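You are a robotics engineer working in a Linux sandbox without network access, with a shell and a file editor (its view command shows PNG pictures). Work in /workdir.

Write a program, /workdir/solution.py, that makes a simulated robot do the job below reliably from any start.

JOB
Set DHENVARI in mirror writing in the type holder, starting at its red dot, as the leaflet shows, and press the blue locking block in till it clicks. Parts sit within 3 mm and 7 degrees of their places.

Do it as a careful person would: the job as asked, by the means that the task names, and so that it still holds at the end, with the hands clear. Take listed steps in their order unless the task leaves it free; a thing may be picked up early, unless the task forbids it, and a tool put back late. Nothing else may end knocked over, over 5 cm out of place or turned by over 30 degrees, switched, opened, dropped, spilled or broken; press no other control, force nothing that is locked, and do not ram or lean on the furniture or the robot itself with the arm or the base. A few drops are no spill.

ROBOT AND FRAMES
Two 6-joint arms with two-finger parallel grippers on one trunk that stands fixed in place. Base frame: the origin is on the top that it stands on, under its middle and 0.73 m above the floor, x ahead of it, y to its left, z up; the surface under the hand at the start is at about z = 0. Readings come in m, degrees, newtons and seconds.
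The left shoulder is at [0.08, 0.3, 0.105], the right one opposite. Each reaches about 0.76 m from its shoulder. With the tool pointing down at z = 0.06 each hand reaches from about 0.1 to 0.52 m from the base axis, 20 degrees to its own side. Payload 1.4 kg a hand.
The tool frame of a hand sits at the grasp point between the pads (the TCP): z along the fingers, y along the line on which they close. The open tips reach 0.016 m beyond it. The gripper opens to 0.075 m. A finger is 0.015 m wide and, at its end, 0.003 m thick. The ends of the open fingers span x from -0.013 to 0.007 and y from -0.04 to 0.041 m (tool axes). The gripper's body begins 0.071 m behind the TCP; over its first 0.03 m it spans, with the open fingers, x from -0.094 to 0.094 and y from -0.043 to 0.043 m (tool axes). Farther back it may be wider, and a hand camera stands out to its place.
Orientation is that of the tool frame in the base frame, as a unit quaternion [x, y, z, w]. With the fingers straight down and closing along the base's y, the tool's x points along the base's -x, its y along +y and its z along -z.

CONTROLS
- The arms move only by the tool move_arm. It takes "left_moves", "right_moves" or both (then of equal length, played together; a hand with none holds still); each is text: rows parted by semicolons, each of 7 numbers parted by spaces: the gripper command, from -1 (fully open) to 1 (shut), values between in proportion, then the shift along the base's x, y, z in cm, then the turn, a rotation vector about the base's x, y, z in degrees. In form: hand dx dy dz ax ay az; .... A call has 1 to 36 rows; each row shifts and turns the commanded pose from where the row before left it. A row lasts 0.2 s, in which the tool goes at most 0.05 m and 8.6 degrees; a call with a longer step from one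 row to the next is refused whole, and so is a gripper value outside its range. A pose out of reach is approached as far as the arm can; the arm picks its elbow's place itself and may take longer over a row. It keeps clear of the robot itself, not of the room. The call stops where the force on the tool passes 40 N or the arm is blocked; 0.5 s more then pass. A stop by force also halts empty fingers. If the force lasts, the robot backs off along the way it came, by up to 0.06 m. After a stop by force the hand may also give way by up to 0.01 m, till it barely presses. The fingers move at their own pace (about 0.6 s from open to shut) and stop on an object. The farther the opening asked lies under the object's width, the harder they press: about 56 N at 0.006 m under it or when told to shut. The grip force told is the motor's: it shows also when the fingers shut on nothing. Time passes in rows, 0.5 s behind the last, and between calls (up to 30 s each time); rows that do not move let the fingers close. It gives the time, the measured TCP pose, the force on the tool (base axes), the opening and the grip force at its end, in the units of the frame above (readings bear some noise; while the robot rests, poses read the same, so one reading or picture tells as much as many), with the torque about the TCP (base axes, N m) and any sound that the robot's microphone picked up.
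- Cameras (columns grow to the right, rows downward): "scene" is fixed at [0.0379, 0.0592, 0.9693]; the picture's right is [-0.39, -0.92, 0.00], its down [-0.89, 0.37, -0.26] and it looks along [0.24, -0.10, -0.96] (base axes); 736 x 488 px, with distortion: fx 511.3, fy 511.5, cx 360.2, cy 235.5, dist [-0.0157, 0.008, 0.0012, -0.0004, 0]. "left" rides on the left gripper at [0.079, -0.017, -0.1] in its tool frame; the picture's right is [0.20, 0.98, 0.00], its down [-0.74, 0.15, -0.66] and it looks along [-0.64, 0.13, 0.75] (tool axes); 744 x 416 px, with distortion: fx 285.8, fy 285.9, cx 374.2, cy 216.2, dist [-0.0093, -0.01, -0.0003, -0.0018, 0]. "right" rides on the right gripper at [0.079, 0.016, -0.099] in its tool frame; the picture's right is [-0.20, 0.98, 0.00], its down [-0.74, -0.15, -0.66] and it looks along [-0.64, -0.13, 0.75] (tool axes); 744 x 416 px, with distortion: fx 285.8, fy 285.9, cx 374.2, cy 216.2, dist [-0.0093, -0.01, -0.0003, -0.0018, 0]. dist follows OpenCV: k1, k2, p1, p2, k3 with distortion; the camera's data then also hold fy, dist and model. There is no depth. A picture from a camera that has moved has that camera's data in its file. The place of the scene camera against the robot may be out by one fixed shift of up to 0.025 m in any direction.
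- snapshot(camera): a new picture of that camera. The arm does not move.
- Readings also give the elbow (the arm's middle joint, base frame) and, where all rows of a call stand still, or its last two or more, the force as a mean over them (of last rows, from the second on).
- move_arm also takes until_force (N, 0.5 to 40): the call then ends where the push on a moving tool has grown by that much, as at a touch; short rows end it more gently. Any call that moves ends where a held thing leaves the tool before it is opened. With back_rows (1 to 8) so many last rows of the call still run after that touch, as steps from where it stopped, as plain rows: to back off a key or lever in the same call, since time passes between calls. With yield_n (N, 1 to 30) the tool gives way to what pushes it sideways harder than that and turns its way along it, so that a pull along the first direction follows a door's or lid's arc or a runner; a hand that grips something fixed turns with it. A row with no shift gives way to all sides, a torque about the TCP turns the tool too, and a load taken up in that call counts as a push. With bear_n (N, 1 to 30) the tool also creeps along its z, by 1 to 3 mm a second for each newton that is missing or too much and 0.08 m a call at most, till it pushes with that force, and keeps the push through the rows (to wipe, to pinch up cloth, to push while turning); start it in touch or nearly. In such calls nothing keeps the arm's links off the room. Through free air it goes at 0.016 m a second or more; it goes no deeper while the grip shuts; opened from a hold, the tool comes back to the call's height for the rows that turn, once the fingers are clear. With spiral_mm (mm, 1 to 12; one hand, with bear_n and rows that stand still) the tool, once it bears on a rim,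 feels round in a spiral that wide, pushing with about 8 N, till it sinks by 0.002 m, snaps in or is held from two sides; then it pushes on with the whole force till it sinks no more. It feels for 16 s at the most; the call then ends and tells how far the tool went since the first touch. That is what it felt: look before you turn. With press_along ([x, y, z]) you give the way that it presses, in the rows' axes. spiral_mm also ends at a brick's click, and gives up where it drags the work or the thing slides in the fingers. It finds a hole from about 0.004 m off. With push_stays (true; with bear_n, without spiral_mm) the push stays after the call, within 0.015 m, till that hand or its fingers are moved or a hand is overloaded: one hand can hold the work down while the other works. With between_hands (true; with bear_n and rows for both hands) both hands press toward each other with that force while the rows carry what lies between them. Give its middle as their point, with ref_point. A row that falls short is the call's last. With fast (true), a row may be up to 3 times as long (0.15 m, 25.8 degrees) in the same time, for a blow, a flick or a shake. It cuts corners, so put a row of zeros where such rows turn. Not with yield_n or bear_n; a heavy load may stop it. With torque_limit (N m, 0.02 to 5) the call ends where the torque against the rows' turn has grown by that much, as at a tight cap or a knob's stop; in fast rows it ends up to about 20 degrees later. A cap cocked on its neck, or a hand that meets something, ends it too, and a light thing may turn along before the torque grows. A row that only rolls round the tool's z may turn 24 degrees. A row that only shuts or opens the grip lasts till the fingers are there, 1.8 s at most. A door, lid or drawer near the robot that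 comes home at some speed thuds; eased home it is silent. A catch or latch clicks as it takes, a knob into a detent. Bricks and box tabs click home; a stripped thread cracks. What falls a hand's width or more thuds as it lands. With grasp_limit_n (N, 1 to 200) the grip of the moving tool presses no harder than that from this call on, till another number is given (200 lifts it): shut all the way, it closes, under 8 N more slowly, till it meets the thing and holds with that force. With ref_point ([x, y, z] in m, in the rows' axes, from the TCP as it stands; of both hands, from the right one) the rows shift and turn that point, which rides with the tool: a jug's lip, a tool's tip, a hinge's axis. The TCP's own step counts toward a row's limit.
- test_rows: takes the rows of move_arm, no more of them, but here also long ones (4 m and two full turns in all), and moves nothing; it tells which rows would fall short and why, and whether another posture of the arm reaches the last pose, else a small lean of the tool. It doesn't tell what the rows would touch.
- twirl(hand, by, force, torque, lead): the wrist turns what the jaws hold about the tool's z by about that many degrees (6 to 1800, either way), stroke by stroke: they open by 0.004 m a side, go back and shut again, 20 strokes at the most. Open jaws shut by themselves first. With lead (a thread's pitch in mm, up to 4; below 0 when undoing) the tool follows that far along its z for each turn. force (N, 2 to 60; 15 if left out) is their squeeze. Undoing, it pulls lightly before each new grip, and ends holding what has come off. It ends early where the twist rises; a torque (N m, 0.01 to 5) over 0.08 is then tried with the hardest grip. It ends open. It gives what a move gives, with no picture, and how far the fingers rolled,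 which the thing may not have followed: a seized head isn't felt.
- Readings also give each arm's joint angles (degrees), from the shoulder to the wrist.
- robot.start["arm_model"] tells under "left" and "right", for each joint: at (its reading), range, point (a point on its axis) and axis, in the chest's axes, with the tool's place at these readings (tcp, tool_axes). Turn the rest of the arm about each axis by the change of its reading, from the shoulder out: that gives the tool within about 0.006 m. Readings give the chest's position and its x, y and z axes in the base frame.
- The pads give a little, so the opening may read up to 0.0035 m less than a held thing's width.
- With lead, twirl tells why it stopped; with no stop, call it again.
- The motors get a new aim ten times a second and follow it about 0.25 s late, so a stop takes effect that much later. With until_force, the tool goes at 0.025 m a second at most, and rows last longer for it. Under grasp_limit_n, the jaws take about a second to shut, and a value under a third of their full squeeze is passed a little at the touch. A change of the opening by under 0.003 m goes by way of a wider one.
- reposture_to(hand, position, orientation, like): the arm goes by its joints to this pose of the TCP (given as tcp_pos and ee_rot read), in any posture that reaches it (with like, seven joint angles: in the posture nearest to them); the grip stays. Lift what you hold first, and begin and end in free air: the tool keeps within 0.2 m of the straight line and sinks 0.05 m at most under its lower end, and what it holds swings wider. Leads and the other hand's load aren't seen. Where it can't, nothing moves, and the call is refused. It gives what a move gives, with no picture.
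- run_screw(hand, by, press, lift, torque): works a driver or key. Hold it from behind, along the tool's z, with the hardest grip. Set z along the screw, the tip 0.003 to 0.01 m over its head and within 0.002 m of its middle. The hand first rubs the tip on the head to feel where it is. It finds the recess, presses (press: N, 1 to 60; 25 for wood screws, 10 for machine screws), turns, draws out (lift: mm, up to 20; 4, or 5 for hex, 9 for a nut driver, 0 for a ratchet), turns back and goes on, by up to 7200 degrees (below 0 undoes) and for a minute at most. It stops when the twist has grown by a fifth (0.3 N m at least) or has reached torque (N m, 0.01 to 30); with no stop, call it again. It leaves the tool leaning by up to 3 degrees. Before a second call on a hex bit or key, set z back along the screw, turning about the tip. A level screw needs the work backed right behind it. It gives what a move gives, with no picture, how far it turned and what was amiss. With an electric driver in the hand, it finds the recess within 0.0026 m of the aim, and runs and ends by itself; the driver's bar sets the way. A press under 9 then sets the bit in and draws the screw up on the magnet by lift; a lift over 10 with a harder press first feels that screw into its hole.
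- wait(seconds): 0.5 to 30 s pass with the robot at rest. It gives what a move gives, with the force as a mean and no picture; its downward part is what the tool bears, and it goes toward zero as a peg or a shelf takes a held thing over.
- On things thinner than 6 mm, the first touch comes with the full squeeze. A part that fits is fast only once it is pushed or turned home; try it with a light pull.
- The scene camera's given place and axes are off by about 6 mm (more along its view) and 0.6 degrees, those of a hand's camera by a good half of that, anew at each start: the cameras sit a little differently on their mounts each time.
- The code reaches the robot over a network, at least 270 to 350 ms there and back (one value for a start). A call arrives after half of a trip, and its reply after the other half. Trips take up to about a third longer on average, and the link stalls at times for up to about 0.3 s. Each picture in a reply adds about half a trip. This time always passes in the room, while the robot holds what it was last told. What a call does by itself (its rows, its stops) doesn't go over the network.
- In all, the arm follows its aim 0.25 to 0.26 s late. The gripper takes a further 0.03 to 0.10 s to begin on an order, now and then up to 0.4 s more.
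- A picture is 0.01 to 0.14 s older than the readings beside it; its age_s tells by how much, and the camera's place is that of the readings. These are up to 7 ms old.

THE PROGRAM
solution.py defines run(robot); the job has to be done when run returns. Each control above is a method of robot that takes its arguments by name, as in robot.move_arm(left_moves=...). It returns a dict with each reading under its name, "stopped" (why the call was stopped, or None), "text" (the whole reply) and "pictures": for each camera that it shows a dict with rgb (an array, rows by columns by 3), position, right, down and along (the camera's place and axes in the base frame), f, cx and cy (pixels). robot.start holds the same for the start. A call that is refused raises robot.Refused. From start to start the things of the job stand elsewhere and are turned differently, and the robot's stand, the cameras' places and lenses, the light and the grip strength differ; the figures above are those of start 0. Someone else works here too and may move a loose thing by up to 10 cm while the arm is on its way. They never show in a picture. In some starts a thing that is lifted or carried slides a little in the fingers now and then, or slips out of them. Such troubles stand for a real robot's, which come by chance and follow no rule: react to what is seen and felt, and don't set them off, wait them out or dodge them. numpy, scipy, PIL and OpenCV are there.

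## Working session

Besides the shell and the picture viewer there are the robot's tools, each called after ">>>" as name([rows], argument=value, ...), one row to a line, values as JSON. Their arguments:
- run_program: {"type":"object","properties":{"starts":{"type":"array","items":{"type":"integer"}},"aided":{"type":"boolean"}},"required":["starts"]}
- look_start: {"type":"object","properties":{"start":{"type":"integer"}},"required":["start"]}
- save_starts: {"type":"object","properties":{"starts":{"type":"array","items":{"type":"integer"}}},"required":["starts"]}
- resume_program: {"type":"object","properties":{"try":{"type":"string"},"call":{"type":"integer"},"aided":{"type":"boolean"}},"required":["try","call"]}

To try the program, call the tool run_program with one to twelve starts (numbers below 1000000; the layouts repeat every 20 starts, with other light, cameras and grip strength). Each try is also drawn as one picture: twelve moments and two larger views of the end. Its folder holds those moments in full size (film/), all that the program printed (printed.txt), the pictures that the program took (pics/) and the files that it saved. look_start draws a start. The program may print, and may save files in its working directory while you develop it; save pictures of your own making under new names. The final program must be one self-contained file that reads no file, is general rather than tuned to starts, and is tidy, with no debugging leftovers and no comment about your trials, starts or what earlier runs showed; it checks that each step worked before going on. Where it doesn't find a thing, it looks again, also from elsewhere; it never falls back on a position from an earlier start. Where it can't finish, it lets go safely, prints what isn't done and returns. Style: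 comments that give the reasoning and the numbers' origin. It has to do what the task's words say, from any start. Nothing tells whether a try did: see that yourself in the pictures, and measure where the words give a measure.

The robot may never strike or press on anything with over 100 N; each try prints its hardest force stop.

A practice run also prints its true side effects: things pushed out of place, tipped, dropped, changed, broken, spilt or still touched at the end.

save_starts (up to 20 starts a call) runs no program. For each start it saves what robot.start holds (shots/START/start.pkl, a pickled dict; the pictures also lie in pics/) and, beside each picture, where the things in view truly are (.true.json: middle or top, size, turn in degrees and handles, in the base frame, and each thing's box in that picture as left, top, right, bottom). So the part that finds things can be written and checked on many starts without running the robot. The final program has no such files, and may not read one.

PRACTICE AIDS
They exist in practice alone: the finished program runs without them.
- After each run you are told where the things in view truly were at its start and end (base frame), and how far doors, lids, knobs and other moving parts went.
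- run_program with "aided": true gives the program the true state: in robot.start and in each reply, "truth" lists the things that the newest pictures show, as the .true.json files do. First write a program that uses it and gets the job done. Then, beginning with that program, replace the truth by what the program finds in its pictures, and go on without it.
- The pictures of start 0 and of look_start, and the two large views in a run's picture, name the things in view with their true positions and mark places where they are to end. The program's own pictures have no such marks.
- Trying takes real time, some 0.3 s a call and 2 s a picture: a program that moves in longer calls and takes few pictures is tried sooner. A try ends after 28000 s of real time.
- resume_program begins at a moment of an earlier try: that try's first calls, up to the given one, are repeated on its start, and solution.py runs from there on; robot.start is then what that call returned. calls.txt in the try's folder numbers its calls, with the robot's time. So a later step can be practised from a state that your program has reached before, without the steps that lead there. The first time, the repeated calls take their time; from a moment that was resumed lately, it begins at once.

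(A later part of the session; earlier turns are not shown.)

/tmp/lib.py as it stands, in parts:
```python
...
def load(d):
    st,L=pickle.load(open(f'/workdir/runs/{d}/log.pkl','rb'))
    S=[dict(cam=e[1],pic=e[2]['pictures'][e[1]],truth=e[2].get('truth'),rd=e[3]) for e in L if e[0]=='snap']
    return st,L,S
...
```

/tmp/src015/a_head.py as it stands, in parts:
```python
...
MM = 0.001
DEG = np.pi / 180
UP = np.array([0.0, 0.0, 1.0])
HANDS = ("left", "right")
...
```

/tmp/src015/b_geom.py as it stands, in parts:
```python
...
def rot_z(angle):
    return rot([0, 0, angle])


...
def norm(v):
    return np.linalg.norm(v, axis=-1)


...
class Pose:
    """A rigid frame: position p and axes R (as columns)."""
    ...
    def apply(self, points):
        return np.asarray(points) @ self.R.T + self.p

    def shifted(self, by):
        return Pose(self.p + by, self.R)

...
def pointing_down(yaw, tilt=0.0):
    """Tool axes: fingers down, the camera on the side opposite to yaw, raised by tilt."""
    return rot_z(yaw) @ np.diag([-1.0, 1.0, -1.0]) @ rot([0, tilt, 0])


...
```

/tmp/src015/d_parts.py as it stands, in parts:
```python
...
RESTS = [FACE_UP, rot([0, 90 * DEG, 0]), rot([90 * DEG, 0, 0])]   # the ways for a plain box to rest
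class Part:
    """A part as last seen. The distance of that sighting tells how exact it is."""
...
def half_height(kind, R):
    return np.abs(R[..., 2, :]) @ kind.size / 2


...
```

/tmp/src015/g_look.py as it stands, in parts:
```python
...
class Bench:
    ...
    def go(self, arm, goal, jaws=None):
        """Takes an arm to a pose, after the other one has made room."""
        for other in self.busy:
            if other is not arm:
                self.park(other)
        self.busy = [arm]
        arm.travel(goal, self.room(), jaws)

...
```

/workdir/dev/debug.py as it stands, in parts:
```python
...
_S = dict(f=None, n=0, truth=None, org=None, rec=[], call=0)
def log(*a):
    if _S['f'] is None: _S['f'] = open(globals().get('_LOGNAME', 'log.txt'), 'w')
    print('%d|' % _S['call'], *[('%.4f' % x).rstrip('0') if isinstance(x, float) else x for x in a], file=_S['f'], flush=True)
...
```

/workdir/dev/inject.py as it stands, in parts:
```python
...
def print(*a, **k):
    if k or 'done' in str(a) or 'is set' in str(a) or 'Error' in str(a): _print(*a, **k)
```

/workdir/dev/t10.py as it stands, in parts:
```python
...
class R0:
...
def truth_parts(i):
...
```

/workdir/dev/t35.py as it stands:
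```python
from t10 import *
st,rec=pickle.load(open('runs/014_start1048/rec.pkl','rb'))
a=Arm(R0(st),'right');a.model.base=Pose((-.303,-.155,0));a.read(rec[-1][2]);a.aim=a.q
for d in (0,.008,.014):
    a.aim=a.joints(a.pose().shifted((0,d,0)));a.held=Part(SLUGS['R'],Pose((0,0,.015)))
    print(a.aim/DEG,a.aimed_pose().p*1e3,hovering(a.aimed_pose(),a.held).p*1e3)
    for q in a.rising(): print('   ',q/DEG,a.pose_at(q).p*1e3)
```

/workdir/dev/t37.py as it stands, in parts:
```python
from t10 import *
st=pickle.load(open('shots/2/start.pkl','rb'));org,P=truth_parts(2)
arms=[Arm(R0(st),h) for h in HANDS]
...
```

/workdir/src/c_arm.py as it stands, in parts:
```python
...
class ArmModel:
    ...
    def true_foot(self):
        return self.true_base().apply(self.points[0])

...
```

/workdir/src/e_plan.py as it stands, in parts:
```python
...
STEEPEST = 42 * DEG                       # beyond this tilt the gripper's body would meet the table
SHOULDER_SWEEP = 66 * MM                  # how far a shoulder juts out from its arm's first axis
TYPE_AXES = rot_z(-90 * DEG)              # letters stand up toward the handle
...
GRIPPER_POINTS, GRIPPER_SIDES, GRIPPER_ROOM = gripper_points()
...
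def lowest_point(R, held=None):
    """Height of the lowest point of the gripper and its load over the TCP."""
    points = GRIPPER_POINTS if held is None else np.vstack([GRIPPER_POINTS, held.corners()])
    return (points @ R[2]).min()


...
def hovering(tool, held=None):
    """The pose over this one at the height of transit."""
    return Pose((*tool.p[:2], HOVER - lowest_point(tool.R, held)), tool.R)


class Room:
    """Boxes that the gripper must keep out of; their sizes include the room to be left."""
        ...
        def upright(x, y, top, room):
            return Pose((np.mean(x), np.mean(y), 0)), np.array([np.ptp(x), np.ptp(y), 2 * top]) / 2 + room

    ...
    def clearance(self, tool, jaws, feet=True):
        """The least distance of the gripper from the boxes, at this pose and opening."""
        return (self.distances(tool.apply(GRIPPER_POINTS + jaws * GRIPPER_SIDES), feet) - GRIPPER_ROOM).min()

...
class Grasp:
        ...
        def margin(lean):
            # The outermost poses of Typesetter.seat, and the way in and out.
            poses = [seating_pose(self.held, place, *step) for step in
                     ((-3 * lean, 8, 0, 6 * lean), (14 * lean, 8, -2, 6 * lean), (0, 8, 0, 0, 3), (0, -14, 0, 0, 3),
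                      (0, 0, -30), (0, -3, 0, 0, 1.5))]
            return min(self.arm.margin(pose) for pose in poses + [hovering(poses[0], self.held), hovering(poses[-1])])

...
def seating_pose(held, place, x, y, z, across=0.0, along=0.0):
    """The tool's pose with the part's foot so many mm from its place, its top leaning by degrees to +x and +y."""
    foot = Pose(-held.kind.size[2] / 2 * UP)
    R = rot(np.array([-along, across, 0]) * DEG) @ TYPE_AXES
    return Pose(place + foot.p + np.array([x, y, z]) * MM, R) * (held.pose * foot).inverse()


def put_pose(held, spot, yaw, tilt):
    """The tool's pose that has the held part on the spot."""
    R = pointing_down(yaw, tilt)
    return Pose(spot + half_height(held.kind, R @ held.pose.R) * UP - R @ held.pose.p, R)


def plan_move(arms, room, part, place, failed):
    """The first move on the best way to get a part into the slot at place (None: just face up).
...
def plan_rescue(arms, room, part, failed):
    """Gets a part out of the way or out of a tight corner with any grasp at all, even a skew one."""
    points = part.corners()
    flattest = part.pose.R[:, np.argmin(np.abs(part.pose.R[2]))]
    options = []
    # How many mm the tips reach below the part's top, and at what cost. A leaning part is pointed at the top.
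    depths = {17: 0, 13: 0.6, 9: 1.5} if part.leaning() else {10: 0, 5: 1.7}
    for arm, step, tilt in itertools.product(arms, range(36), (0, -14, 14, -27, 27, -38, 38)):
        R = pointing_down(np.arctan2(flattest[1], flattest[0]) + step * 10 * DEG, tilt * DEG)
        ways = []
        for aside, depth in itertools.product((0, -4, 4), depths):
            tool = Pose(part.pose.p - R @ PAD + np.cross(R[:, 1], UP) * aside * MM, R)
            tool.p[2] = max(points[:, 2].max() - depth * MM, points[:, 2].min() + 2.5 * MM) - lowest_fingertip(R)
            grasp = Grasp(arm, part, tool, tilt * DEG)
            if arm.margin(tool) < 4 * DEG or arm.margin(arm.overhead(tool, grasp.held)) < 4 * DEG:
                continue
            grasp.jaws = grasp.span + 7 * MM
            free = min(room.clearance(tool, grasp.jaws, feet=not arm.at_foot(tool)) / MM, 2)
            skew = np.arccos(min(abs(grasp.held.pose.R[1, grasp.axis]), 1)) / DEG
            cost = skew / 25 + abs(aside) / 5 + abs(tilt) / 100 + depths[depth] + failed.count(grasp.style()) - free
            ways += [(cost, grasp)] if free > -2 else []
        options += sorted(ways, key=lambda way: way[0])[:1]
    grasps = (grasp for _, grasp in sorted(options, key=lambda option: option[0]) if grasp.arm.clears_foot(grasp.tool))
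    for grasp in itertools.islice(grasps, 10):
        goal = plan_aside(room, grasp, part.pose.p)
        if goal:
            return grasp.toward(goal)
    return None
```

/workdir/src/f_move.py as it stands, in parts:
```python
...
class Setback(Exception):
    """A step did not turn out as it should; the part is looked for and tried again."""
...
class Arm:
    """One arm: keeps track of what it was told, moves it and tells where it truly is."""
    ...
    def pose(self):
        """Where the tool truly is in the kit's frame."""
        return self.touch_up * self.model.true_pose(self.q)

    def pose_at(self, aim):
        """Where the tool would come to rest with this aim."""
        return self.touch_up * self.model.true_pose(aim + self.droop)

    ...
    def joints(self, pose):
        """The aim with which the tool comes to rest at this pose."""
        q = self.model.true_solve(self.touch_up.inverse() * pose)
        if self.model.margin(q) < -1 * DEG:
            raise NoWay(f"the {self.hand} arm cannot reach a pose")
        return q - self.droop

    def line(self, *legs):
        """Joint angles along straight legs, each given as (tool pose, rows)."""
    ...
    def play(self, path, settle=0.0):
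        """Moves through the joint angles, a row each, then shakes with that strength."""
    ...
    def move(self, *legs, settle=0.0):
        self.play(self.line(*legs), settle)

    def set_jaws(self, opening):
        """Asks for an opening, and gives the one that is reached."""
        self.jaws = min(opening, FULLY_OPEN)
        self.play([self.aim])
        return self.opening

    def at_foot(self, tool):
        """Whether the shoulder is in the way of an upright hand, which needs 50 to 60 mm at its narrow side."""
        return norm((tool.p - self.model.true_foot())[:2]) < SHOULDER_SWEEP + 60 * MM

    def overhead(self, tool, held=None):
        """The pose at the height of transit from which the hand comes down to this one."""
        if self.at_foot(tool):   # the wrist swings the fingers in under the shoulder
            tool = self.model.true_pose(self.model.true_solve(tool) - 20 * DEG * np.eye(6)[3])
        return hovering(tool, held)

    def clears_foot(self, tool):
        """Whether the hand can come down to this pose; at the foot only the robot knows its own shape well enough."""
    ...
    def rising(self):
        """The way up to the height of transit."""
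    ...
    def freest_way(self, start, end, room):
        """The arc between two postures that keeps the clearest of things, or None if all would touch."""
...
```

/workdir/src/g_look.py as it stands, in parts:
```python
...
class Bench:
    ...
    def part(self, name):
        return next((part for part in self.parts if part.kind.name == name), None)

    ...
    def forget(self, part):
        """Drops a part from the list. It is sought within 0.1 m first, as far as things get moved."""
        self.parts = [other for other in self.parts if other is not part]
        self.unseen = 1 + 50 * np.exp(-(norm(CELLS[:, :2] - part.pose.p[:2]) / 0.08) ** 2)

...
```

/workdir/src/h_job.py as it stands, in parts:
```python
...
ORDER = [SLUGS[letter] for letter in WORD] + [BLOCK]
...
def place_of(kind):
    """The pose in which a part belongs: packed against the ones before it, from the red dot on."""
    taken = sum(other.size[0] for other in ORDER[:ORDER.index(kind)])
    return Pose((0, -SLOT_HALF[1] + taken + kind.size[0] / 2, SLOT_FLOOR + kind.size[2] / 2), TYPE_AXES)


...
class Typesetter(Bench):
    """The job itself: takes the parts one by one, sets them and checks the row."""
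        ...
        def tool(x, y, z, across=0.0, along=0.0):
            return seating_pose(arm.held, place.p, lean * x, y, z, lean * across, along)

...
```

```bash
cd /workdir; export OMP_NUM_THREADS=1 OPENBLAS_NUM_THREADS=1; sed -i 's/^SHOULDER_SWEEP = 66/SHOULDER_SWEEP = 63/' src/e_plan.py; python dev/t10.py 10 2 6; 
cat > dev/t39.py <<'E'
# near-foot map with a stub for test_rows: torus-shaped shoulder, narrow camera
from t10 import *
seed=int(sys.argv[1]);rng=np.random.default_rng(seed);T=float(sys.argv[2]);t00=time.time()
st=pickle.load(open('shots/2/start.pkl','rb'));org,P=truth_parts(2)
pts=GRIPPER_POINTS[~((GRIPPER_POINTS[:,0]>.05)&(abs(GRIPPER_POINTS[:,1])>.02))];sd=GRIPPER_SIDES[~((GRIPPER_POINTS[:,0]>.05)&(abs(GRIPPER_POINTS[:,1])>.02))]
calls=[0]
def cf(self,tool):
    if not self.at_foot(tool): return True
    calls[0]+=1
    for h in(0,.02):
        p=tool.shifted(h*UP).apply(pts+.035*sd)-self.model.true_foot();r=norm(p[:,:2]);z=p[:,2]+self.model.true_foot()[2]
        if min(np.hypot(r-.02,z-.105).min()-.044,r.min()-.04)<.006: return False
    return True
Arm.clears_foot=cf
while time.time()-t00<T:
    k=ORDER[rng.integers(9)];s=rng.choice([1,-1]);r=rng.uniform(.065,.14);a=rng.uniform(-1.3,.9)
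    c=np.array([.06+r*np.cos(a),s*(.3+r*np.sin(a)),0])-org
    R=rot_z(rng.uniform(0,7))@(RESTS[rng.integers(3)]);c[2]=half_height(k,R)
    arms=[Arm(R0(st),h) for h in HANDS]
    for a_ in arms: a_.model.base=Pose(-org)
    room=Room(Pose(-org),[P['O'],P['S']]);part=Part(k,Pose(c,R));t0=time.time();calls[0]=0
    gr=plan_move(arms,room,part,place_of(k).p,[]);w='move'
    if gr is None: gr=plan_rescue(arms,room,part,[]);w='rescue'
    if gr is None: w='FAIL'
    else:
        arm=gr.arm;arm.jaws=gr.jaws+.01;e=arm.joints(arm.overhead(gr.tool))
        if not arm.freest_way(arm.home,e,room): w+='!in'
        try:
            arm.aim=e;arm.line((gr.tool.shifted(.02*UP),2),(gr.tool,4))
            arm.aim=arm.joints(gr.tool);arm.held=gr.held;arm.jaws=0;up=arm.rising()[-1]
            end=put_pose(gr.held,*gr.goal) if gr.goal else seating_pose(gr.held,place_of(k).p,0,6,0)
            e2=arm.joints(hovering(end,gr.held))
            if not(arm.freest_way(up,e2,room) or arm.freest_way(up,arm.home,room) and arm.freest_way(arm.home,e2,room)): w+='!out'
            w+=' free %.0f'%(room.clearance(arm.pose_at(up),.04)*1e3)
        except NoWay: w+='!line'
    print('r %3.0f az %4.0f'%(r*1e3,a/DEG),s,w,k.name,'up' if part.upright() else 'lying',gr and (gr.arm.hand,round(gr.tilt/DEG),'skew %.0f'%(np.arccos(min(1,abs(gr.held.pose.R[1,gr.axis])))/DEG)),calls[0],'%.1fs'%(time.time()-t0),flush=True)
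E
python dev/t39.py 1 300 > /tmp/m1.txt 2>&1 & python dev/t39.py 2 300 > /tmp/m2.txt 2>&1; wait; cat /tmp/m[12].txt | sort -k2 -n
```

```text
10 13 D:l0,l0L H:l0L E:r0,r0L N:l0L V:r0L A:l0,l0L R~:l-41,r0L I:l0L b:r-14 8s
2 12 D~:l-27,l-41,l0L H:l0 E:l0 N:l-14 V:r0,l0 A:l14L R:l14L I:l0 b:l-27 16s
6 14 D:l0,l0L H~:l-41!h,l0L E:l0L N:r-14 V:l0L A:l0L R:r0,r0L I~:r0,r41,l0L b:r-14 50s
r  65 az   40 -1 rescue free 5 E up ('right', 38, 'skew 30') 106 4.7s
r  66 az   31 1 rescue free 6 H up ('left', 38, 'skew 0') 129 4.4s
r  71 az   33 1 rescue free -6 N lying ('left', 38, 'skew 0') 15 6.8s
r  73 az    5 -1 rescue free 8 E lying ('right', 38, 'skew 0') 129 5.5s
r  73 az  -61 -1 rescue free 10 A lying ('right', 38, 'skew 0') 99 4.0s
r  74 az   18 -1 rescue free 15 A lying ('right', 38, 'skew 0') 16 4.3s
r  77 az   48 1 rescue free -12 block up ('left', 38, 'skew 10') 41 5.2s
r  77 az  -27 -1 rescue free -13 D lying ('right', 38, 'skew 20') 74 4.8s
r  78 az  -25 -1 rescue free -10 D lying ('right', 38, 'skew 10') 135 5.3s
r  78 az  -52 1 rescue free -17 N up ('left', 38, 'skew 10') 39 6.4s
r  79 az  -31 1 rescue free -1 N lying ('left', 38, 'skew 10') 41 5.5s
r  79 az  -68 -1 rescue free 11 A lying ('right', 38, 'skew 20') 57 4.9s
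r  80 az   50 -1 rescue free 21 N lying ('right', 38, 'skew 0') 14 4.8s
r  80 az  -39 1 rescue free 6 H lying ('left', 38, 'skew 20') 63 5.0s
r  83 az  -42 -1 rescue free -11 R lying ('right', 38, 'skew 10') 41 6.5s
r  84 az  -16 1 rescue free -9 V lying ('left', 38, 'skew 40') 149 5.1s
r  85 az   20 1 rescue free -12 block lying ('left', 38, 'skew 20') 114 4.9s
r  86 az  -74 1 FAIL I lying None 98 6.5s
r  87 az    8 1 rescue free -12 A up ('left', 27, 'skew 20') 74 7.2s
r  87 az   28 1 FAIL I lying None 136 4.9s
r  89 az   42 -1 rescue free -9 block lying ('right', 27, 'skew 0') 12 4.0s
r  91 az   -6 1 rescue free -10 A lying ('left', 27, 'skew 20') 70 6.9s
r  92 az  -18 -1 rescue free -6 I lying ('right', 27, 'skew 0') 12 5.9s
r  94 az   -3 1 rescue free 8 I lying ('left', 27, 'skew 0') 11 5.6s
r  94 az  -18 1 rescue free -6 E lying ('left', 27, 'skew 0') 12 4.6s
r  97 az   -0 -1 rescue free -3 N lying ('right', 27, 'skew 10') 43 4.7s
r  98 az  -34 -1 rescue free 20 V lying ('right', 27, 'skew 0') 11 4.8s
r  98 az  -36 1 rescue free 21 block up ('left', 27, 'skew 0') 11 4.5s
r  98 az  -48 -1 rescue free 2 V lying ('right', 27, 'skew 0') 11 6.5s
r  99 az   39 -1 rescue free 22 D lying ('right', 27, 'skew 0') 12 4.1s
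r  99 az  -58 1 rescue free 6 I up ('left', 27, 'skew 0') 10 4.8s
r 102 az   38 1 rescue free -0 V lying ('left', 14, 'skew 0') 5 4.8s
r 102 az   48 1 rescue free 2 V up ('left', 27, 'skew 0') 10 6.0s
r 102 az  -48 -1 move free 5 V up ('left', -41, 'skew 0') 0 1.1s
r 103 az   20 -1 rescue free 27 A lying ('right', 27, 'skew 0') 12 5.2s
r 104 az  -47 1 rescue free 29 A lying ('left', 27, 'skew 0') 11 4.9s
r 104 az  -74 -1 move free 4 N lying ('left', -41, 'skew 0') 0 2.2s
r 105 az  -17 1 rescue free 7 N lying ('left', 27, 'skew 0') 12 6.1s
r 106 az   25 -1 rescue free 10 I lying ('right', 27, 'skew 0') 11 4.4s
r 107 az  -56 -1 rescue free 7 H lying ('right', 14, 'skew 0') 6 5.2s
r 108 az    3 -1 rescue free 9 I lying ('right', 14, 'skew 0') 5 5.6s
r 109 az  -42 -1 move free 2 A lying ('left', -41, 'skew 0') 0 17.8s
r 110 az   34 -1 rescue free 8 A lying ('right', 14, 'skew 0') 9 5.2s
r 110 az   41 -1 rescue free 1 R lying ('right', 14, 'skew 0') 5 6.1s
r 112 az   47 -1 rescue free 8 R lying ('right', 0, 'skew 0') 1 4.5s
r 112 az  -11 -1 move free 35 V lying ('right', 14, 'skew 0') 0 8.7s
r 113 az  -26 1 move free 51 I lying ('left', 0, 'skew 0') 0 20.1s
r 114 az  -20 -1 rescue free 19 D up ('right', 0, 'skew 0') 2 6.3s
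r 115 az  -17 1 move free 45 D lying ('left', 0, 'skew 0') 0 9.2s
r 116 az  -12 1 move free 44 H lying ('left', 0, 'skew 0') 0 18.6s
r 117 az   -5 -1 move free 53 block up ('right', 0, 'skew 0') 0 0.9s
r 117 az   -9 -1 rescue free 34 D up ('right', 0, 'skew 0') 2 5.1s
r 117 az   38 -1 rescue free 8 A lying ('right', 14, 'skew 0') 4 6.4s
r 117 az  -58 -1 move free 21 E lying ('left', -41, 'skew 0') 0 7.6s
r 117 az  -64 1 move free 39 A lying ('left', 0, 'skew 0') 0 16.4s
r 119 az  -50 -1 move free 38 A lying ('right', 0, 'skew 0') 0 12.3s
r 121 az  -69 -1 rescue free 27 E up ('right', 0, 'skew 0') 2 5.8s
r 122 az   -7 1 rescue free 13 D lying ('left', 0, 'skew 0') 3 4.7s
r 123 az    3 1 move free 8 H lying ('left', 0, 'skew 0') 0 22.5s
r 123 az  -48 1 move free 38 E up ('left', 0, 'skew 0') 0 0.6s
r 123 az  -66 -1 move free 2 block up ('left', -27, 'skew 0') 0 0.5s
r 124 az  -37 -1 move free 10 block lying ('right', 0, 'skew 0') 0 26.3s
r 124 az  -50 1 move free 7 I lying ('right', -41, 'skew 0') 0 9.5s
r 127 az   37 1 rescue free 4 R lying ('left', 0, 'skew 20') 6 3.5s
r 127 az  -12 1 move free 8 block lying ('right', -41, 'skew 0') 0 9.8s
r 127 az  -23 -1 move free 7 E lying ('right', 0, 'skew 0') 0 12.6s
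r 127 az  -61 1 move free 12 E up ('left', 0, 'skew 0') 0 0.4s
r 128 az  -25 -1 move free 13 N up ('right', 0, 'skew 0') 0 0.5s
r 128 az  -39 -1 move free 6 E lying ('left', -41, 'skew 0') 0 16.0s
r 129 az    7 -1 move free 12 I lying ('right', 0, 'skew 0') 0 17.9s
r 131 az  -60 -1 move free 15 E up ('right', 0, 'skew 0') 0 0.9s
r 133 az   35 1 move free 18 V lying ('left', 0, 'skew 0') 0 7.2s
r 133 az  -40 -1 move free 8 R up ('left', -27, 'skew 0') 0 0.5s
r 135 az   24 1 move free 13 I up ('left', 0, 'skew 0') 0 0.7s
r 136 az  -44 1 move free 4 H lying ('left', 0, 'skew 0') 0 20.2s
r 136 az  -56 -1 move free 2 V up ('left', -27, 'skew 0') 0 1.1s
r 137 az   17 1 move free 14 V lying ('left', -41, 'skew 0') 0 6.6s
r 137 az  -24 -1 move free 23 V up ('right', -14, 'skew 0') 0 0.3s
r 137 az  -56 -1 move free -1 A lying ('left', -27, 'skew 0') 0 5.9s
r 137 az  -67 -1 move free 21 E lying ('right', 0, 'skew 0') 0 10.0s
r 137 az  -73 -1 move free 9 D lying ('right', 0, 'skew 0') 0 20.5s
r 138 az    0 1 rescue free 10 N lying ('left', 27, 'skew 0') 0 3.8s
r 138 az    3 1 move free 5 E up ('left', 27, 'skew 0') 0 0.2s
r 138 az   23 -1 move free 16 E lying ('right', 0, 'skew 0') 0 10.5s
r 138 az  -41 1 move free 2 R lying ('left', 0, 'skew 0') 0 13.7s
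r 138 az  -69 1 move free 10 block lying ('left', 0, 'skew 0') 0 15.4s
r 140 az  -41 -1 move free 9 D up ('right', 0, 'skew 0') 0 0.8s
```

```bash
cd /workdir; export OMP_NUM_THREADS=1 OPENBLAS_NUM_THREADS=1; sed -i 's/(0, -14, 14, -27, 27, -38, 38)/(0, -14, 14, -27, 27, -38, 35)/' src/e_plan.py
cat > dev/inject2.py <<'E'

_seat = Typesetter.seat
def _seat_foot(self):
    arm = self.grasp.arm
    if 'rng' not in _S:
        _S['rng'] = np.random.default_rng(int(abs(self.robot.start['left_tcp_pos'][0] * 1e4) + abs(self.robot.start['right_tcp_pos'][1] * 1e7)))
        _S['plan'] = set(_S['rng'].choice(8, 3, replace=False)) | {8}
    rng, n = _S['rng'], len(self.row)
    if n in _S['plan']:
        _S['plan'].remove(n)
        side = np.sign(arm.model.points[0, 1]); room = self.room()
        for _ in range(60):
            r, a = rng.uniform(0.075, 0.115), rng.uniform(-1.0, 0.7) * side
            spot = arm.model.true_foot() * (1, 1, 0) + rot_z(a)[:, 0] * r
            R = pointing_down(a + rng.choice([-1, 1]) * rng.uniform(30, 70) * DEG, rng.choice([27, 35]) * DEG)
            tool = Pose(spot - R @ arm.held.pose.p, R); tool.p[2] = 3 * MM - lowest_point(R, arm.held)
            if min(arm.margin(tool), arm.margin(arm.overhead(tool, arm.held))) < 4 * DEG or room.clearance(tool, 0.03, False) < -2 * MM: continue
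            if any(norm((p.pose.p - spot)[:2]) < .05 for p in self.parts) or not arm.clears_foot(tool): continue
            log('INJECT', arm.held.kind.name, spot / MM, r / MM, a / DEG)
            self.go(arm, arm.overhead(tool, arm.held))
            arm.move((tool.shifted(20 * MM * UP), 3), (tool, 4))
            part = Part(arm.held.kind, Pose(spot + rot_z(rng.uniform(-1, 1) + a)[:, 0] * 0.07))
            arm.held = None
            arm.set_jaws(self.grasp.width + 25 * MM)
            arm.play(arm.rising())
            self.forget(part)
            self.failed.pop()
            raise Setback('injected')
    _seat(self)
Typesetter.seat = _seat_foot
E
python dev/build.py dev dev/inject2.py; python dev/t35.py 2>&1 | tail -5
```

```text
2155 lines
[ 61.61  61.73  28.23  66.81  77.26 -26.5 ] [ 6.1 42.8 53.6] [ 6.1  42.8  93.36]
    [ 61.61  60.9   28.23  66.81  77.26 -26.5 ] [ 6.43 43.4  61.39]
    [ 61.61  59.23  28.23  66.81  77.26 -26.5 ] [ 6.93 44.32 77.  ]
    [ 61.61  57.57  28.23  66.81  77.26 -26.5 ] [ 7.2  44.83 92.63]
    [ 61.61  57.57  28.23  66.81  77.26 -26.5 ] [ 7.2  44.83 92.63]
```

>>> run_program(starts=[1060,1061,1064,1065,1067,1073,1074,1078], aided=true)

```text
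start 1060: the program ran to its end; ended at 2191 s after 861 calls; force stops 0; side effects: none; picture: runs/017_start1060/film.png
truly, at the start (base frame, m): letter d slug middle [0.362, 0.147, 0.024], turned 37.0 degrees; letter h slug middle [0.418, 0.313, 0.024], turned 100.0 degrees; letter e slug middle [0.194, 0.063, 0.01], turned 145.0 degrees; letter n slug middle [0.349, -0.223, 0.024], turned -136.0 degrees; letter v slug middle [0.227, 0.14, 0.024], turned -51.0 degrees; letter a slug middle [0.425, 0.227, 0.024], turned -21.0 degrees; letter r slug middle [0.384, -0.281, 0.024], turned -158.0 degrees; letter i slug middle [0.199, -0.129, 0.012], turned -27.0 degrees; locking block middle [0.329, -0.153, 0.023], turned 34.0 degrees; letter o slug middle [0.368, -0.19, 0.024], turned -90.0 degrees; letter s slug middle [0.288, -0.145, 0.024], turned -96.0 degrees; blue t-shirt middle [0.605, -0.392, 0.044]; orange polishing cloth middle [0.566, 0.451, 0.021]; type kit board middle [0.343, 0.005, 0.018], turned -90.0 degrees; type holder middle [0.348, 0.005, 0.023], turned -90.0 degrees; leaflet middle [0.609, -0.046, 0.133], turned -84.0 degrees
truly, at the end (base frame, m): letter d slug middle [0.304, -0.053, 0.036], turned -90.0 degrees; letter h slug middle [0.304, -0.038, 0.036], turned 90.0 degrees; letter e slug middle [0.304, -0.024, 0.036], turned -90.0 degrees; letter n slug middle [0.303, -0.01, 0.036], turned -90.0 degrees; letter v slug middle [0.303, 0.005, 0.036], turned -90.0 degrees; letter a slug middle [0.304, 0.02, 0.036], turned -90.0 degrees; letter r slug middle [0.303, 0.035, 0.036], turned -90.0 degrees; letter i slug middle [0.304, 0.045, 0.036], turned -90.0 degrees; locking block middle [0.303, 0.06, 0.035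], turned 90.0 degrees; orange polishing cloth middle [0.566, 0.451, 0.021]; letter o slug middle [0.368, -0.19, 0.024], turned -90.0 degrees; letter s slug middle [0.288, -0.145, 0.024], turned -96.0 degrees; blue t-shirt middle [0.605, -0.392, 0.044]
D: injected
D: it does not show where it was
V: it does not show where it was
V: injected
V: the left arm was stopped: stopped in row 9 (left hand): the held thing left the tool; the commanded pose is now the measured one
V: the left arm was stopped: stopped in row 8 (left hand): the held thing left the tool; the commanded pose is now the measured one
V: the left arm has no free way
V: the left arm was stopped: stopped in row 6 (left hand): the held thing left the tool; the commanded pose is now the measured one
A: injected
A: it does not show where it was
A: it has slipped out of the fingers
block: injected
block: it did not click
block: the left arm was stopped: stopped in row 10 (left hand): the held thing left the tool; the commanded pose is now the measured one
block: it lies otherwise than it looked
block: it did not click
DHENVARI is set, and the block has clicked in.

start 1061: the program ran to its end; ended at 2248 s after 1043 calls; force stops 0; side effects: none; picture: runs/017_start1061/film.png
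truly, at the start (base frame, m): letter d slug middle [0.258, 0.256, 0.024], turned -44.0 degrees; letter h slug middle [0.369, 0.345, 0.024], turned 40.0 degrees; letter e slug middle [0.222, 0.18, 0.024], turned -105.0 degrees; letter n slug middle [0.186, 0.093, 0.01], turned 94.0 degrees; letter v slug middle [0.445, -0.236, 0.024], turned 169.0 degrees; letter a slug middle [0.428, 0.207, 0.024], turned -15.0 degrees; letter r slug middle [0.403, -0.241, 0.024], turned 34.0 degrees; letter i slug middle [0.302, 0.299, 0.024], turned -70.0 degrees; locking block middle [0.242, -0.226, 0.023], turned 140.0 degrees; letter o slug middle [0.368, -0.19, 0.024], turned -90.0 degrees; letter s slug middle [0.288, -0.145, 0.024], turned -96.0 degrees; blue t-shirt middle [0.605, -0.392, 0.044]; orange polishing cloth middle [0.566, 0.451, 0.021]; type kit board middle [0.343, 0.005, 0.018], turned -90.0 degrees; type holder middle [0.348, 0.005, 0.023], turned -90.0 degrees; leaflet middle [0.62, 0.051, 0.133], turned -88.0 degrees
truly, at the end (base frame, m): letter d slug middle [0.303, -0.053, 0.036], turned -90.0 degrees; letter h slug middle [0.303, -0.038, 0.036], turned 90.0 degrees; letter e slug middle [0.303, -0.024, 0.036], turned -90.0 degrees; letter n slug middle [0.303, -0.01, 0.036], turned 90.0 degrees; letter v slug middle [0.303, 0.005, 0.036], turned -90.0 degrees; letter a slug middle [0.303, 0.02, 0.036], turned -90.0 degrees; letter r slug middle [0.303, 0.035, 0.036], turned -90.0 degrees; letter i slug middle [0.303, 0.045, 0.036], turned -90.0 degrees; locking block middle [0.303, 0.06, 0.035], turned -90.0 degrees; letter o slug middle [0.368, -0.19, 0.024], turned -90.0 degrees; orange polishing cloth middle [0.566, 0.451, 0.021]; letter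 s slug middle [0.288, -0.145, 0.024], turned -96.0 degrees; blue t-shirt middle [0.605, -0.392, 0.044]
H: injected
H: it does not show where it was
E: it does not show where it was
N: the right arm was stopped: stopped in row 9 (right hand): the held thing left the tool; the commanded pose is now the measured one
N: injected
N: it does not show where it was
A: injected
A: it does not show where it was
A: the left arm was stopped: stopped in row 8 (left hand): the held thing left the tool; the commanded pose is now the measured one
A: it does not show where it was
block: injected
block: it did not click
block: the left arm was stopped: stopped in row 10 (left hand): the held thing left the tool; the commanded pose is now the measured one
block: it did not click
DHENVARI is set, and the block has clicked in.

start 1064: the program ran to its end; ended at 2711 s after 5995 calls; force stops 0; side effects: none; picture: runs/017_start1064/film.png
truly, at the start (base frame, m): letter d slug middle [0.221, 0.225, 0.024], turned 18.0 degrees; letter h slug middle [0.286, 0.223, 0.024], turned -90.0 degrees; letter e slug middle [0.458, -0.031, 0.024], turned -176.0 degrees; letter n slug middle [0.332, 0.28, 0.024], turned -20.0 degrees; letter v slug middle [0.26, -0.248, 0.024], turned 75.0 degrees; letter a slug middle [0.378, 0.324, 0.024], turned -46.0 degrees; letter r slug middle [0.419, -0.19, 0.024], turned 164.0 degrees; letter i slug middle [0.227, 0.052, 0.024], turned -70.0 degrees; locking block middle [0.417, -0.081, 0.023], turned -138.0 degrees; blue t-shirt middle [0.605, -0.292, 0.044]; type kit board middle [0.343, 0.105, 0.018], turned -90.0 degrees; letter o slug middle [0.368, -0.09, 0.024], turned -90.0 degrees; type holder middle [0.348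, 0.105, 0.023], turned -90.0 degrees; letter s slug middle [0.288, -0.045, 0.024], turned -96.0 degrees; orange polishing cloth middle [0.566, 0.551, 0.021]; leaflet middle [0.6, 0.04, 0.133], turned -88.0 degrees
truly, at the end (base frame, m): letter d slug middle [0.145, 0.316, 0.012], turned 57.0 degrees; letter h slug middle [0.286, 0.223, 0.024], turned -90.0 degrees; letter e slug middle [0.458, -0.031, 0.024], turned -176.0 degrees; letter n slug middle [0.332, 0.28, 0.024], turned -20.0 degrees; letter v slug middle [0.26, -0.248, 0.024], turned 75.0 degrees; letter a slug middle [0.378, 0.324, 0.024], turned -46.0 degrees; letter r slug middle [0.419, -0.19, 0.024], turned 164.0 degrees; letter i slug middle [0.227, 0.052, 0.024], turned -70.0 degrees; locking block middle [0.417, -0.081, 0.023], turned -138.0 degrees; orange polishing cloth middle [0.566, 0.551, 0.021]; type holder middle [0.348, 0.105, 0.023], turned -90.0 degrees; type kit board middle [0.343, 0.105, 0.018], turned -90.0 degrees; blue t-shirt middle [0.605, -0.292, 0.044]; letter o slug middle [0.368, -0.09, 0.024], turned -90.0 degrees; letter s slug middle [0.288, -0.045, 0.024], turned -96.0 degrees
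D: injected
D: there is no way to get hold of it
D: there is no way to get hold of it
D: there is no way to get hold of it
D: there is no way to get hold of it
D: there is no way to get hold of it
D: there is no way to get hold of it
D: there is no way to get hold of it
D: there is no way to get hold of it
D: there is no way to get hold of it
D: there is no way to get hold of it
D: there is no way to get hold of it
D: there is no way to get hold of it
D: there is no way to get hold of it
D: there is no way to get hold of it
D: there is no way to get hold of it
D: there is no way to get hold of it
D: there is no way to get hold of it
D: there is no way to get hold of it
D: there is no way to get hold of it
D: there is no way to get hold of it
D: there is no way to get hold of it
D: there is no way to get hold of it
D: there is no way to get hold of it
D: there is no way to get hold of it
D: there is no way to get hold of it
D: there is no way to get hold of it
D: there is no way to get hold of it
D: there is no way to get hold of it
D: there is no way to get hold of it
D: there is no way to get hold of it
D: there is no way to get hold of it
D: there is no way to get hold of it
D: there is no way to get hold of it
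D: there is no way to get hold of it
D: there is no way to get hold of it
D: there is no way to get hold of it
D: there is no way to get hold of it
D: there is no way to get hold of it
D: there is no way to get hold of it
Not done: still to be set are D, H, E, N, V, A, R, I, block

start 1065: the program ran to its end; ended at 3805 s after 6200 calls; force stops 0; side effects: none; picture: runs/017_start1065/film.png
truly, at the start (base frame, m): letter d slug middle [0.248, 0.432, 0.024], turned 27.0 degrees; letter h slug middle [0.254, 0.38, 0.024], turned -56.0 degrees; letter e slug middle [0.408, 0.333, 0.024], turned 27.0 degrees; letter n slug middle [0.441, 0.27, 0.024], turned -99.0 degrees; letter v slug middle [0.289, -0.13, 0.024], turned 12.0 degrees; letter a slug middle [0.326, 0.434, 0.024], turned 16.0 degrees; letter r slug middle [0.391, -0.004, 0.024], turned -46.0 degrees; letter i slug middle [0.224, 0.129, 0.024], turned 54.0 degrees; locking block middle [0.293, -0.199, 0.023], turned -139.0 degrees; blue t-shirt middle [0.605, -0.242, 0.044]; letter o slug middle [0.368, -0.04, 0.024], turned -90.0 degrees; letter s slug middle [0.288, 0.005, 0.024], turned -96.0 degrees; type holder middle [0.348, 0.155, 0.023], turned -90.0 degrees; orange polishing cloth middle [0.566, 0.601, 0.021]; type kit board middle [0.343, 0.155, 0.018], turned -90.0 degrees
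truly, at the end (base frame, m): letter d slug middle [0.303, 0.098, 0.036], turned -90.0 degrees; letter h slug middle [0.303, 0.112, 0.036], turned -90.0 degrees; letter e slug middle [0.303, 0.126, 0.036], turned -90.0 degrees; letter n slug middle [0.303, 0.14, 0.036], turned 90.0 degrees; letter v slug middle [0.147, 0.339, 0.007], turned 98.0 degrees; letter a slug middle [0.326, 0.434, 0.024], turned 16.0 degrees; letter r slug middle [0.391, -0.004, 0.024], turned -46.0 degrees; letter i slug middle [0.224, 0.129, 0.024], turned 54.0 degrees; locking block middle [0.293, -0.199, 0.023], turned -139.0 degrees; type holder middle [0.348, 0.155, 0.023], turned -90.0 degrees; orange polishing cloth middle [0.566, 0.601, 0.021]; type kit board middle [0.343, 0.155, 0.018], turned -90.0 degrees; leaflet middle [0.597, 0.224, 0.133], turned -88.0 degrees; blue t-shirt middle [0.605, -0.242, 0.044]; letter o slug middle [0.368, -0.04, 0.024], turned -90.0 degrees
V: injected
V: there is no way to get hold of it
V: there is no way to get hold of it
V: there is no way to get hold of it
V: there is no way to get hold of it
V: there is no way to get hold of it
V: there is no way to get hold of it
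V: there is no way to get hold of it
V: there is no way to get hold of it
V: there is no way to get hold of it
V: there is no way to get hold of it
V: there is no way to get hold of it
V: there is no way to get hold of it
V: there is no way to get hold of it
V: there is no way to get hold of it
V: there is no way to get hold of it
V: there is no way to get hold of it
V: there is no way to get hold of it
V: there is no way to get hold of it
V: there is no way to get hold of it
V: there is no way to get hold of it
V: there is no way to get hold of it
V: there is no way to get hold of it
V: there is no way to get hold of it
V: there is no way to get hold of it
V: there is no way to get hold of it
V: there is no way to get hold of it
V: there is no way to get hold of it
V: there is no way to get hold of it
V: there is no way to get hold of it
V: there is no way to get hold of it
V: there is no way to get hold of it
V: there is no way to get hold of it
V: there is no way to get hold of it
V: there is no way to get hold of it
V: there is no way to get hold of it
V: there is no way to get hold of it
V: there is no way to get hold of it
V: there is no way to get hold of it
V: there is no way to get hold of it
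Not done: still to be set are V, A, R, I, block

start 1067: the program ran to its end; ended at 2064 s after 783 calls; force stops 0; side effects: none; picture: runs/017_start1067/film.png
truly, at the start (base frame, m): letter d slug middle [0.239, 0.027, 0.024], turned -103.0 degrees; letter h slug middle [0.273, 0.397, 0.024], turned -126.0 degrees; letter e slug middle [0.197, 0.153, 0.012], turned -155.0 degrees; letter n slug middle [0.418, -0.216, 0.024], turned -133.0 degrees; letter v slug middle [0.191, 0.061, 0.012], turned 3.0 degrees; letter a slug middle [0.45, 0.371, 0.024], turned 2.0 degrees; letter r slug middle [0.302, -0.22, 0.024], turned 51.0 degrees; letter i slug middle [0.405, 0.311, 0.024], turned -167.0 degrees; locking block middle [0.272, -0.086, 0.023], turned -117.0 degrees; type kit board middle [0.343, 0.105, 0.018], turned -90.0 degrees; blue t-shirt middle [0.605, -0.292, 0.044]; type holder middle [0.348, 0.105, 0.023], turned -90.0 degrees; letter o slug middle [0.368, -0.09, 0.024], turned -90.0 degrees; letter s slug middle [0.288, -0.045, 0.024], turned -96.0 degrees; orange polishing cloth middle [0.566, 0.551, 0.021]; leaflet middle [0.604, 0.033, 0.133], turned -89.0 degrees
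truly, at the end (base frame, m): letter d slug middle [0.305, 0.047, 0.036], turned -90.0 degrees; letter h slug middle [0.305, 0.061, 0.036], turned -90.0 degrees; letter e slug middle [0.304, 0.075, 0.036], turned -90.0 degrees; letter n slug middle [0.304, 0.089, 0.036], turned -90.0 degrees; letter v slug middle [0.304, 0.104, 0.036], turned -90.0 degrees; letter a slug middle [0.304, 0.119, 0.036], turned -90.0 degrees; letter r slug middle [0.304, 0.134, 0.036], turned -90.0 degrees; letter i slug middle [0.304, 0.144, 0.036], turned 90.0 degrees; locking block middle [0.304, 0.159, 0.035], turned -91.0 degrees; orange polishing cloth middle [0.566, 0.551, 0.021]; type holder middle [0.349, 0.104, 0.023], turned -90.0 degrees; type kit board middle [0.344, 0.105, 0.018], turned -90.0 degrees; blue t-shirt middle [0.605, -0.292, 0.044]; letter o slug middle [0.369, -0.09, 0.024], turned -90.0 degrees; letter s slug middle [0.289, -0.045, 0.024], turned -96.0 degrees
D: injected
D: it does not show where it was
D: it does not show where it was
H: injected
H: it does not show where it was
H: the left arm was stopped: row 3 (row 3: the arm would meet the robot's body; short by 0.005 m and 0.0 degrees)
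A: injected
A: it does not show where it was
block: injected
block: it does not show where it was
block: the fingers do not get round it
block: the fingers do not get round it
block: it did not click
block: it did not click
block: it did not click
DHENVARI is set, and the block has clicked in.

start 1073: the program ran to its end; ended at 4190 s after 4830 calls; force stops 0; side effects: none; picture: runs/017_start1073/film.png
truly, at the start (base frame, m): letter d slug middle [0.165, 0.109, 0.024], turned 176.0 degrees; letter h slug middle [0.228, 0.202, 0.024], turned 47.0 degrees; letter e slug middle [0.183, -0.165, 0.024], turned -60.0 degrees; letter n slug middle [0.182, -0.129, 0.024], turned -13.0 degrees; letter v slug middle [0.187, 0.041, 0.024], turned -156.0 degrees; letter a slug middle [0.339, 0.265, 0.024], turned -147.0 degrees; letter r slug middle [0.369, -0.236, 0.024], turned 82.0 degrees; letter i slug middle [0.384, 0.14, 0.024], turned 110.0 degrees; locking block middle [0.268, -0.36, 0.023], turned -168.0 degrees; letter o slug middle [0.318, -0.24, 0.024], turned -90.0 degrees; orange polishing cloth middle [0.516, 0.401, 0.021]; letter s slug middle [0.238, -0.195, 0.024], turned -96.0 degrees; blue t-shirt middle [0.555, -0.442, 0.044]; leaflet middle [0.573, 0.087, 0.133], turned -92.0 degrees; type kit board middle [0.293, -0.045, 0.018], turned -90.0 degrees; type holder middle [0.298, -0.045, 0.023], turned -90.0 degrees
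truly, at the end (base frame, m): letter d slug middle [0.253, -0.102, 0.036], turned -90.0 degrees; letter h slug middle [0.253, -0.088, 0.036], turned -90.0 degrees; letter e slug middle [0.253, -0.074, 0.036], turned -90.0 degrees; letter n slug middle [0.253, -0.06, 0.036], turned 90.0 degrees; letter v slug middle [0.253, -0.045, 0.036], turned -90.0 degrees; letter a slug middle [0.253, -0.03, 0.036], turned -90.0 degrees; letter r slug middle [0.253, -0.015, 0.036], turned -90.0 degrees; letter i slug middle [0.253, -0.004, 0.036], turned -90.0 degrees; locking block middle [0.078, -0.228, 0.01], turned 100.0 degrees; letter o slug middle [0.318, -0.24, 0.024], turned -90.0 degrees; orange polishing cloth middle [0.516, 0.401, 0.021]; letter s slug middle [0.238, -0.195, 0.024], turned -96.0 degrees; blue t-shirt middle [0.555, -0.442, 0.044]; type holder middle [0.298, -0.045, 0.023], turned -90.0 degrees; type kit board middle [0.293, -0.045, 0.018], turned -90.0 degrees
A: injected
R: injected
R: it does not show where it was
I: injected
block: the right arm was stopped: stopped in row 8 (right hand): the held thing left the tool; the commanded pose is now the measured one
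block: there is no way to get hold of it
block: there is no way to get hold of it
block: there is no way to get hold of it
block: there is no way to get hold of it
block: there is no way to get hold of it
block: there is no way to get hold of it
block: there is no way to get hold of it
block: there is no way to get hold of it
block: there is no way to get hold of it
block: there is no way to get hold of it
block: there is no way to get hold of it
block: there is no way to get hold of it
block: there is no way to get hold of it
block: there is no way to get hold of it
block: there is no way to get hold of it
block: there is no way to get hold of it
block: there is no way to get hold of it
block: there is no way to get hold of it
block: there is no way to get hold of it
block: there is no way to get hold of it
block: there is no way to get hold of it
block: there is no way to get hold of it
block: there is no way to get hold of it
block: there is no way to get hold of it
block: there is no way to get hold of it
block: there is no way to get hold of it
block: there is no way to get hold of it
block: there is no way to get hold of it
block: there is no way to get hold of it
block: there is no way to get hold of it
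block: there is no way to get hold of it
block: there is no way to get hold of it
block: there is no way to get hold of it
block: there is no way to get hold of it
block: there is no way to get hold of it
Not done: still to be set are block

start 1074: the program ran to its end; ended at 1756 s after 926 calls; force stops 0; side effects: none; picture: runs/017_start1074/film.png
truly, at the start (base frame, m): letter d slug middle [0.352, 0.319, 0.024], turned -147.0 degrees; letter h slug middle [0.254, 0.175, 0.024], turned -103.0 degrees; letter e slug middle [0.429, -0.137, 0.024], turned -13.0 degrees; letter n slug middle [0.219, -0.174, 0.024], turned -7.0 degrees; letter v slug middle [0.399, -0.237, 0.024], turned -168.0 degrees; letter a slug middle [0.192, 0.109, 0.012], turned 180.0 degrees; letter r slug middle [0.437, -0.182, 0.024], turned -123.0 degrees; letter i slug middle [0.255, 0.286, 0.024], turned -30.0 degrees; locking block middle [0.395, -0.307, 0.023], turned 7.0 degrees; letter o slug middle [0.368, -0.19, 0.024], turned -90.0 degrees; letter s slug middle [0.288, -0.145, 0.024], turned -96.0 degrees; blue t-shirt middle [0.605, -0.392, 0.044]; orange polishing cloth middle [0.566, 0.451, 0.021]; type kit board middle [0.343, 0.005, 0.018], turned -90.0 degrees; leaflet middle [0.619, 0.065, 0.133], turned -93.0 degrees; type holder middle [0.348, 0.005, 0.023], turned -90.0 degrees
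truly, at the end (base frame, m): letter d slug middle [0.303, -0.052, 0.036], turned -90.0 degrees; letter h slug middle [0.303, -0.038, 0.036], turned -90.0 degrees; letter e slug middle [0.303, -0.024, 0.036], turned -90.0 degrees; letter n slug middle [0.303, -0.01, 0.036], turned 90.0 degrees; letter v slug middle [0.303, 0.005, 0.036], turned -90.0 degrees; letter a slug middle [0.303, 0.02, 0.036], turned -90.0 degrees; letter r slug middle [0.303, 0.035, 0.036], turned -90.0 degrees; letter i slug middle [0.303, 0.046, 0.036], turned -90.0 degrees; locking block middle [0.303, 0.06, 0.035], turned 90.0 degrees; orange polishing cloth middle [0.566, 0.451, 0.021]; letter o slug middle [0.368, -0.19, 0.024], turned -90.0 degrees; letter s slug middle [0.288, -0.145, 0.024], turned -96.0 degrees; blue t-shirt middle [0.605, -0.392, 0.044]
D: it does not show where it was
H: it does not show where it was
H: injected
H: it does not show where it was
H: it does not show where it was
E: injected
E: it does not show where it was
R: injected
R: it does not show where it was
R: it does not show where it was
R: it does not show where it was
block: injected
block: it does not show where it was
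block: it did not click
block: it did not click
DHENVARI is set, and the block has clicked in.

start 1078: the program ran to its end; ended at 4317 s after 5558 calls; force stops 0; side effects: none; picture: runs/017_start1078/film.png
truly, at the start (base frame, m): letter d slug middle [0.217, 0.162, 0.024], turned -42.0 degrees; letter h slug middle [0.337, 0.376, 0.024], turned -179.0 degrees; letter e slug middle [0.394, 0.362, 0.024], turned -171.0 degrees; letter n slug middle [0.22, -0.022, 0.024], turned 1.0 degrees; letter v slug middle [0.224, -0.128, 0.024], turned 61.0 degrees; letter a slug middle [0.337, 0.208, 0.024], turned 141.0 degrees; letter r slug middle [0.431, -0.251, 0.024], turned 12.0 degrees; letter i slug middle [0.258, 0.271, 0.024], turned 156.0 degrees; locking block middle [0.243, -0.191, 0.023], turned 177.0 degrees; letter o slug middle [0.368, -0.14, 0.024], turned -90.0 degrees; blue t-shirt middle [0.605, -0.342, 0.044]; letter s slug middle [0.288, -0.095, 0.024], turned -96.0 degrees; type kit board middle [0.343, 0.055, 0.018], turned -90.0 degrees; type holder middle [0.348, 0.055, 0.023], turned -90.0 degrees; orange polishing cloth middle [0.566, 0.501, 0.021]; leaflet middle [0.622, 0.1, 0.133], turned -87.0 degrees
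truly, at the end (base frame, m): letter d slug middle [0.303, -0.002, 0.036], turned -90.0 degrees; letter h slug middle [0.303, 0.012, 0.036], turned 90.0 degrees; letter e slug middle [0.303, 0.026, 0.036], turned -90.0 degrees; letter n slug middle [0.303, 0.04, 0.036], turned 90.0 degrees; letter v slug middle [0.303, 0.055, 0.036], turned -90.0 degrees; letter a slug middle [0.303, 0.07, 0.036], turned -90.0 degrees; letter r slug middle [0.139, -0.342, 0.01], turned -150.0 degrees; letter i slug middle [0.258, 0.271, 0.024], turned 156.0 degrees; locking block middle [0.243, -0.191, 0.023], turned 177.0 degrees; orange polishing cloth middle [0.566, 0.501, 0.021]; letter o slug middle [0.368, -0.139, 0.024], turned -90.0 degrees; blue t-shirt middle [0.605, -0.342, 0.044]; letter s slug middle [0.288, -0.095, 0.024], turned -96.0 degrees; type holder middle [0.348, 0.055, 0.023], turned -90.0 degrees; type kit board middle [0.343, 0.055, 0.018], turned -90.0 degrees
E: the left arm was stopped: stopped in row 8 (left hand): the held thing left the tool; the commanded pose is now the measured one
N: the left arm was stopped: stopped in row 13 (left hand): the held thing left the tool; the commanded pose is now the measured one
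V: the left arm was stopped: stopped in row 10 (left hand): the held thing left the tool; the commanded pose is now the measured one
A: injected
A: the left arm was stopped: stopped in row 8 (left hand): the held thing left the tool; the commanded pose is now the measured one
A: the left arm was stopped: stopped in row 8 (left hand): the held thing left the tool; the commanded pose is now the measured one
A: the right arm was stopped: stopped in row 8 (right hand): the held thing left the tool; the commanded pose is now the measured one
R: the right arm was stopped: stopped in row 15 (right hand): the held thing left the tool; the commanded pose is now the measured one
R: injected
R: it has been moved
R: it lies otherwise than it looked
R: there is no way to get hold of it
R: there is no way to get hold of it
R: there is no way to get hold of it
R: there is no way to get hold of it
R: there is no way to get hold of it
R: there is no way to get hold of it
R: there is no way to get hold of it
R: there is no way to get hold of it
R: there is no way to get hold of it
R: there is no way to get hold of it
R: there is no way to get hold of it
R: there is no way to get hold of it
R: there is no way to get hold of it
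R: there is no way to get hold of it
R: there is no way to get hold of it
R: there is no way to get hold of it
R: there is no way to get hold of it
R: there is no way to get hold of it
R: there is no way to get hold of it
R: there is no way to get hold of it
R: there is no way to get hold of it
R: there is no way to get hold of it
R: there is no way to get hold of it
R: there is no way to get hold of it
R: there is no way to get hold of it
R: there is no way to get hold of it
R: there is no way to get hold of it
R: there is no way to get hold of it
R: there is no way to get hold of it
Not done: still to be set are R, I, block
```

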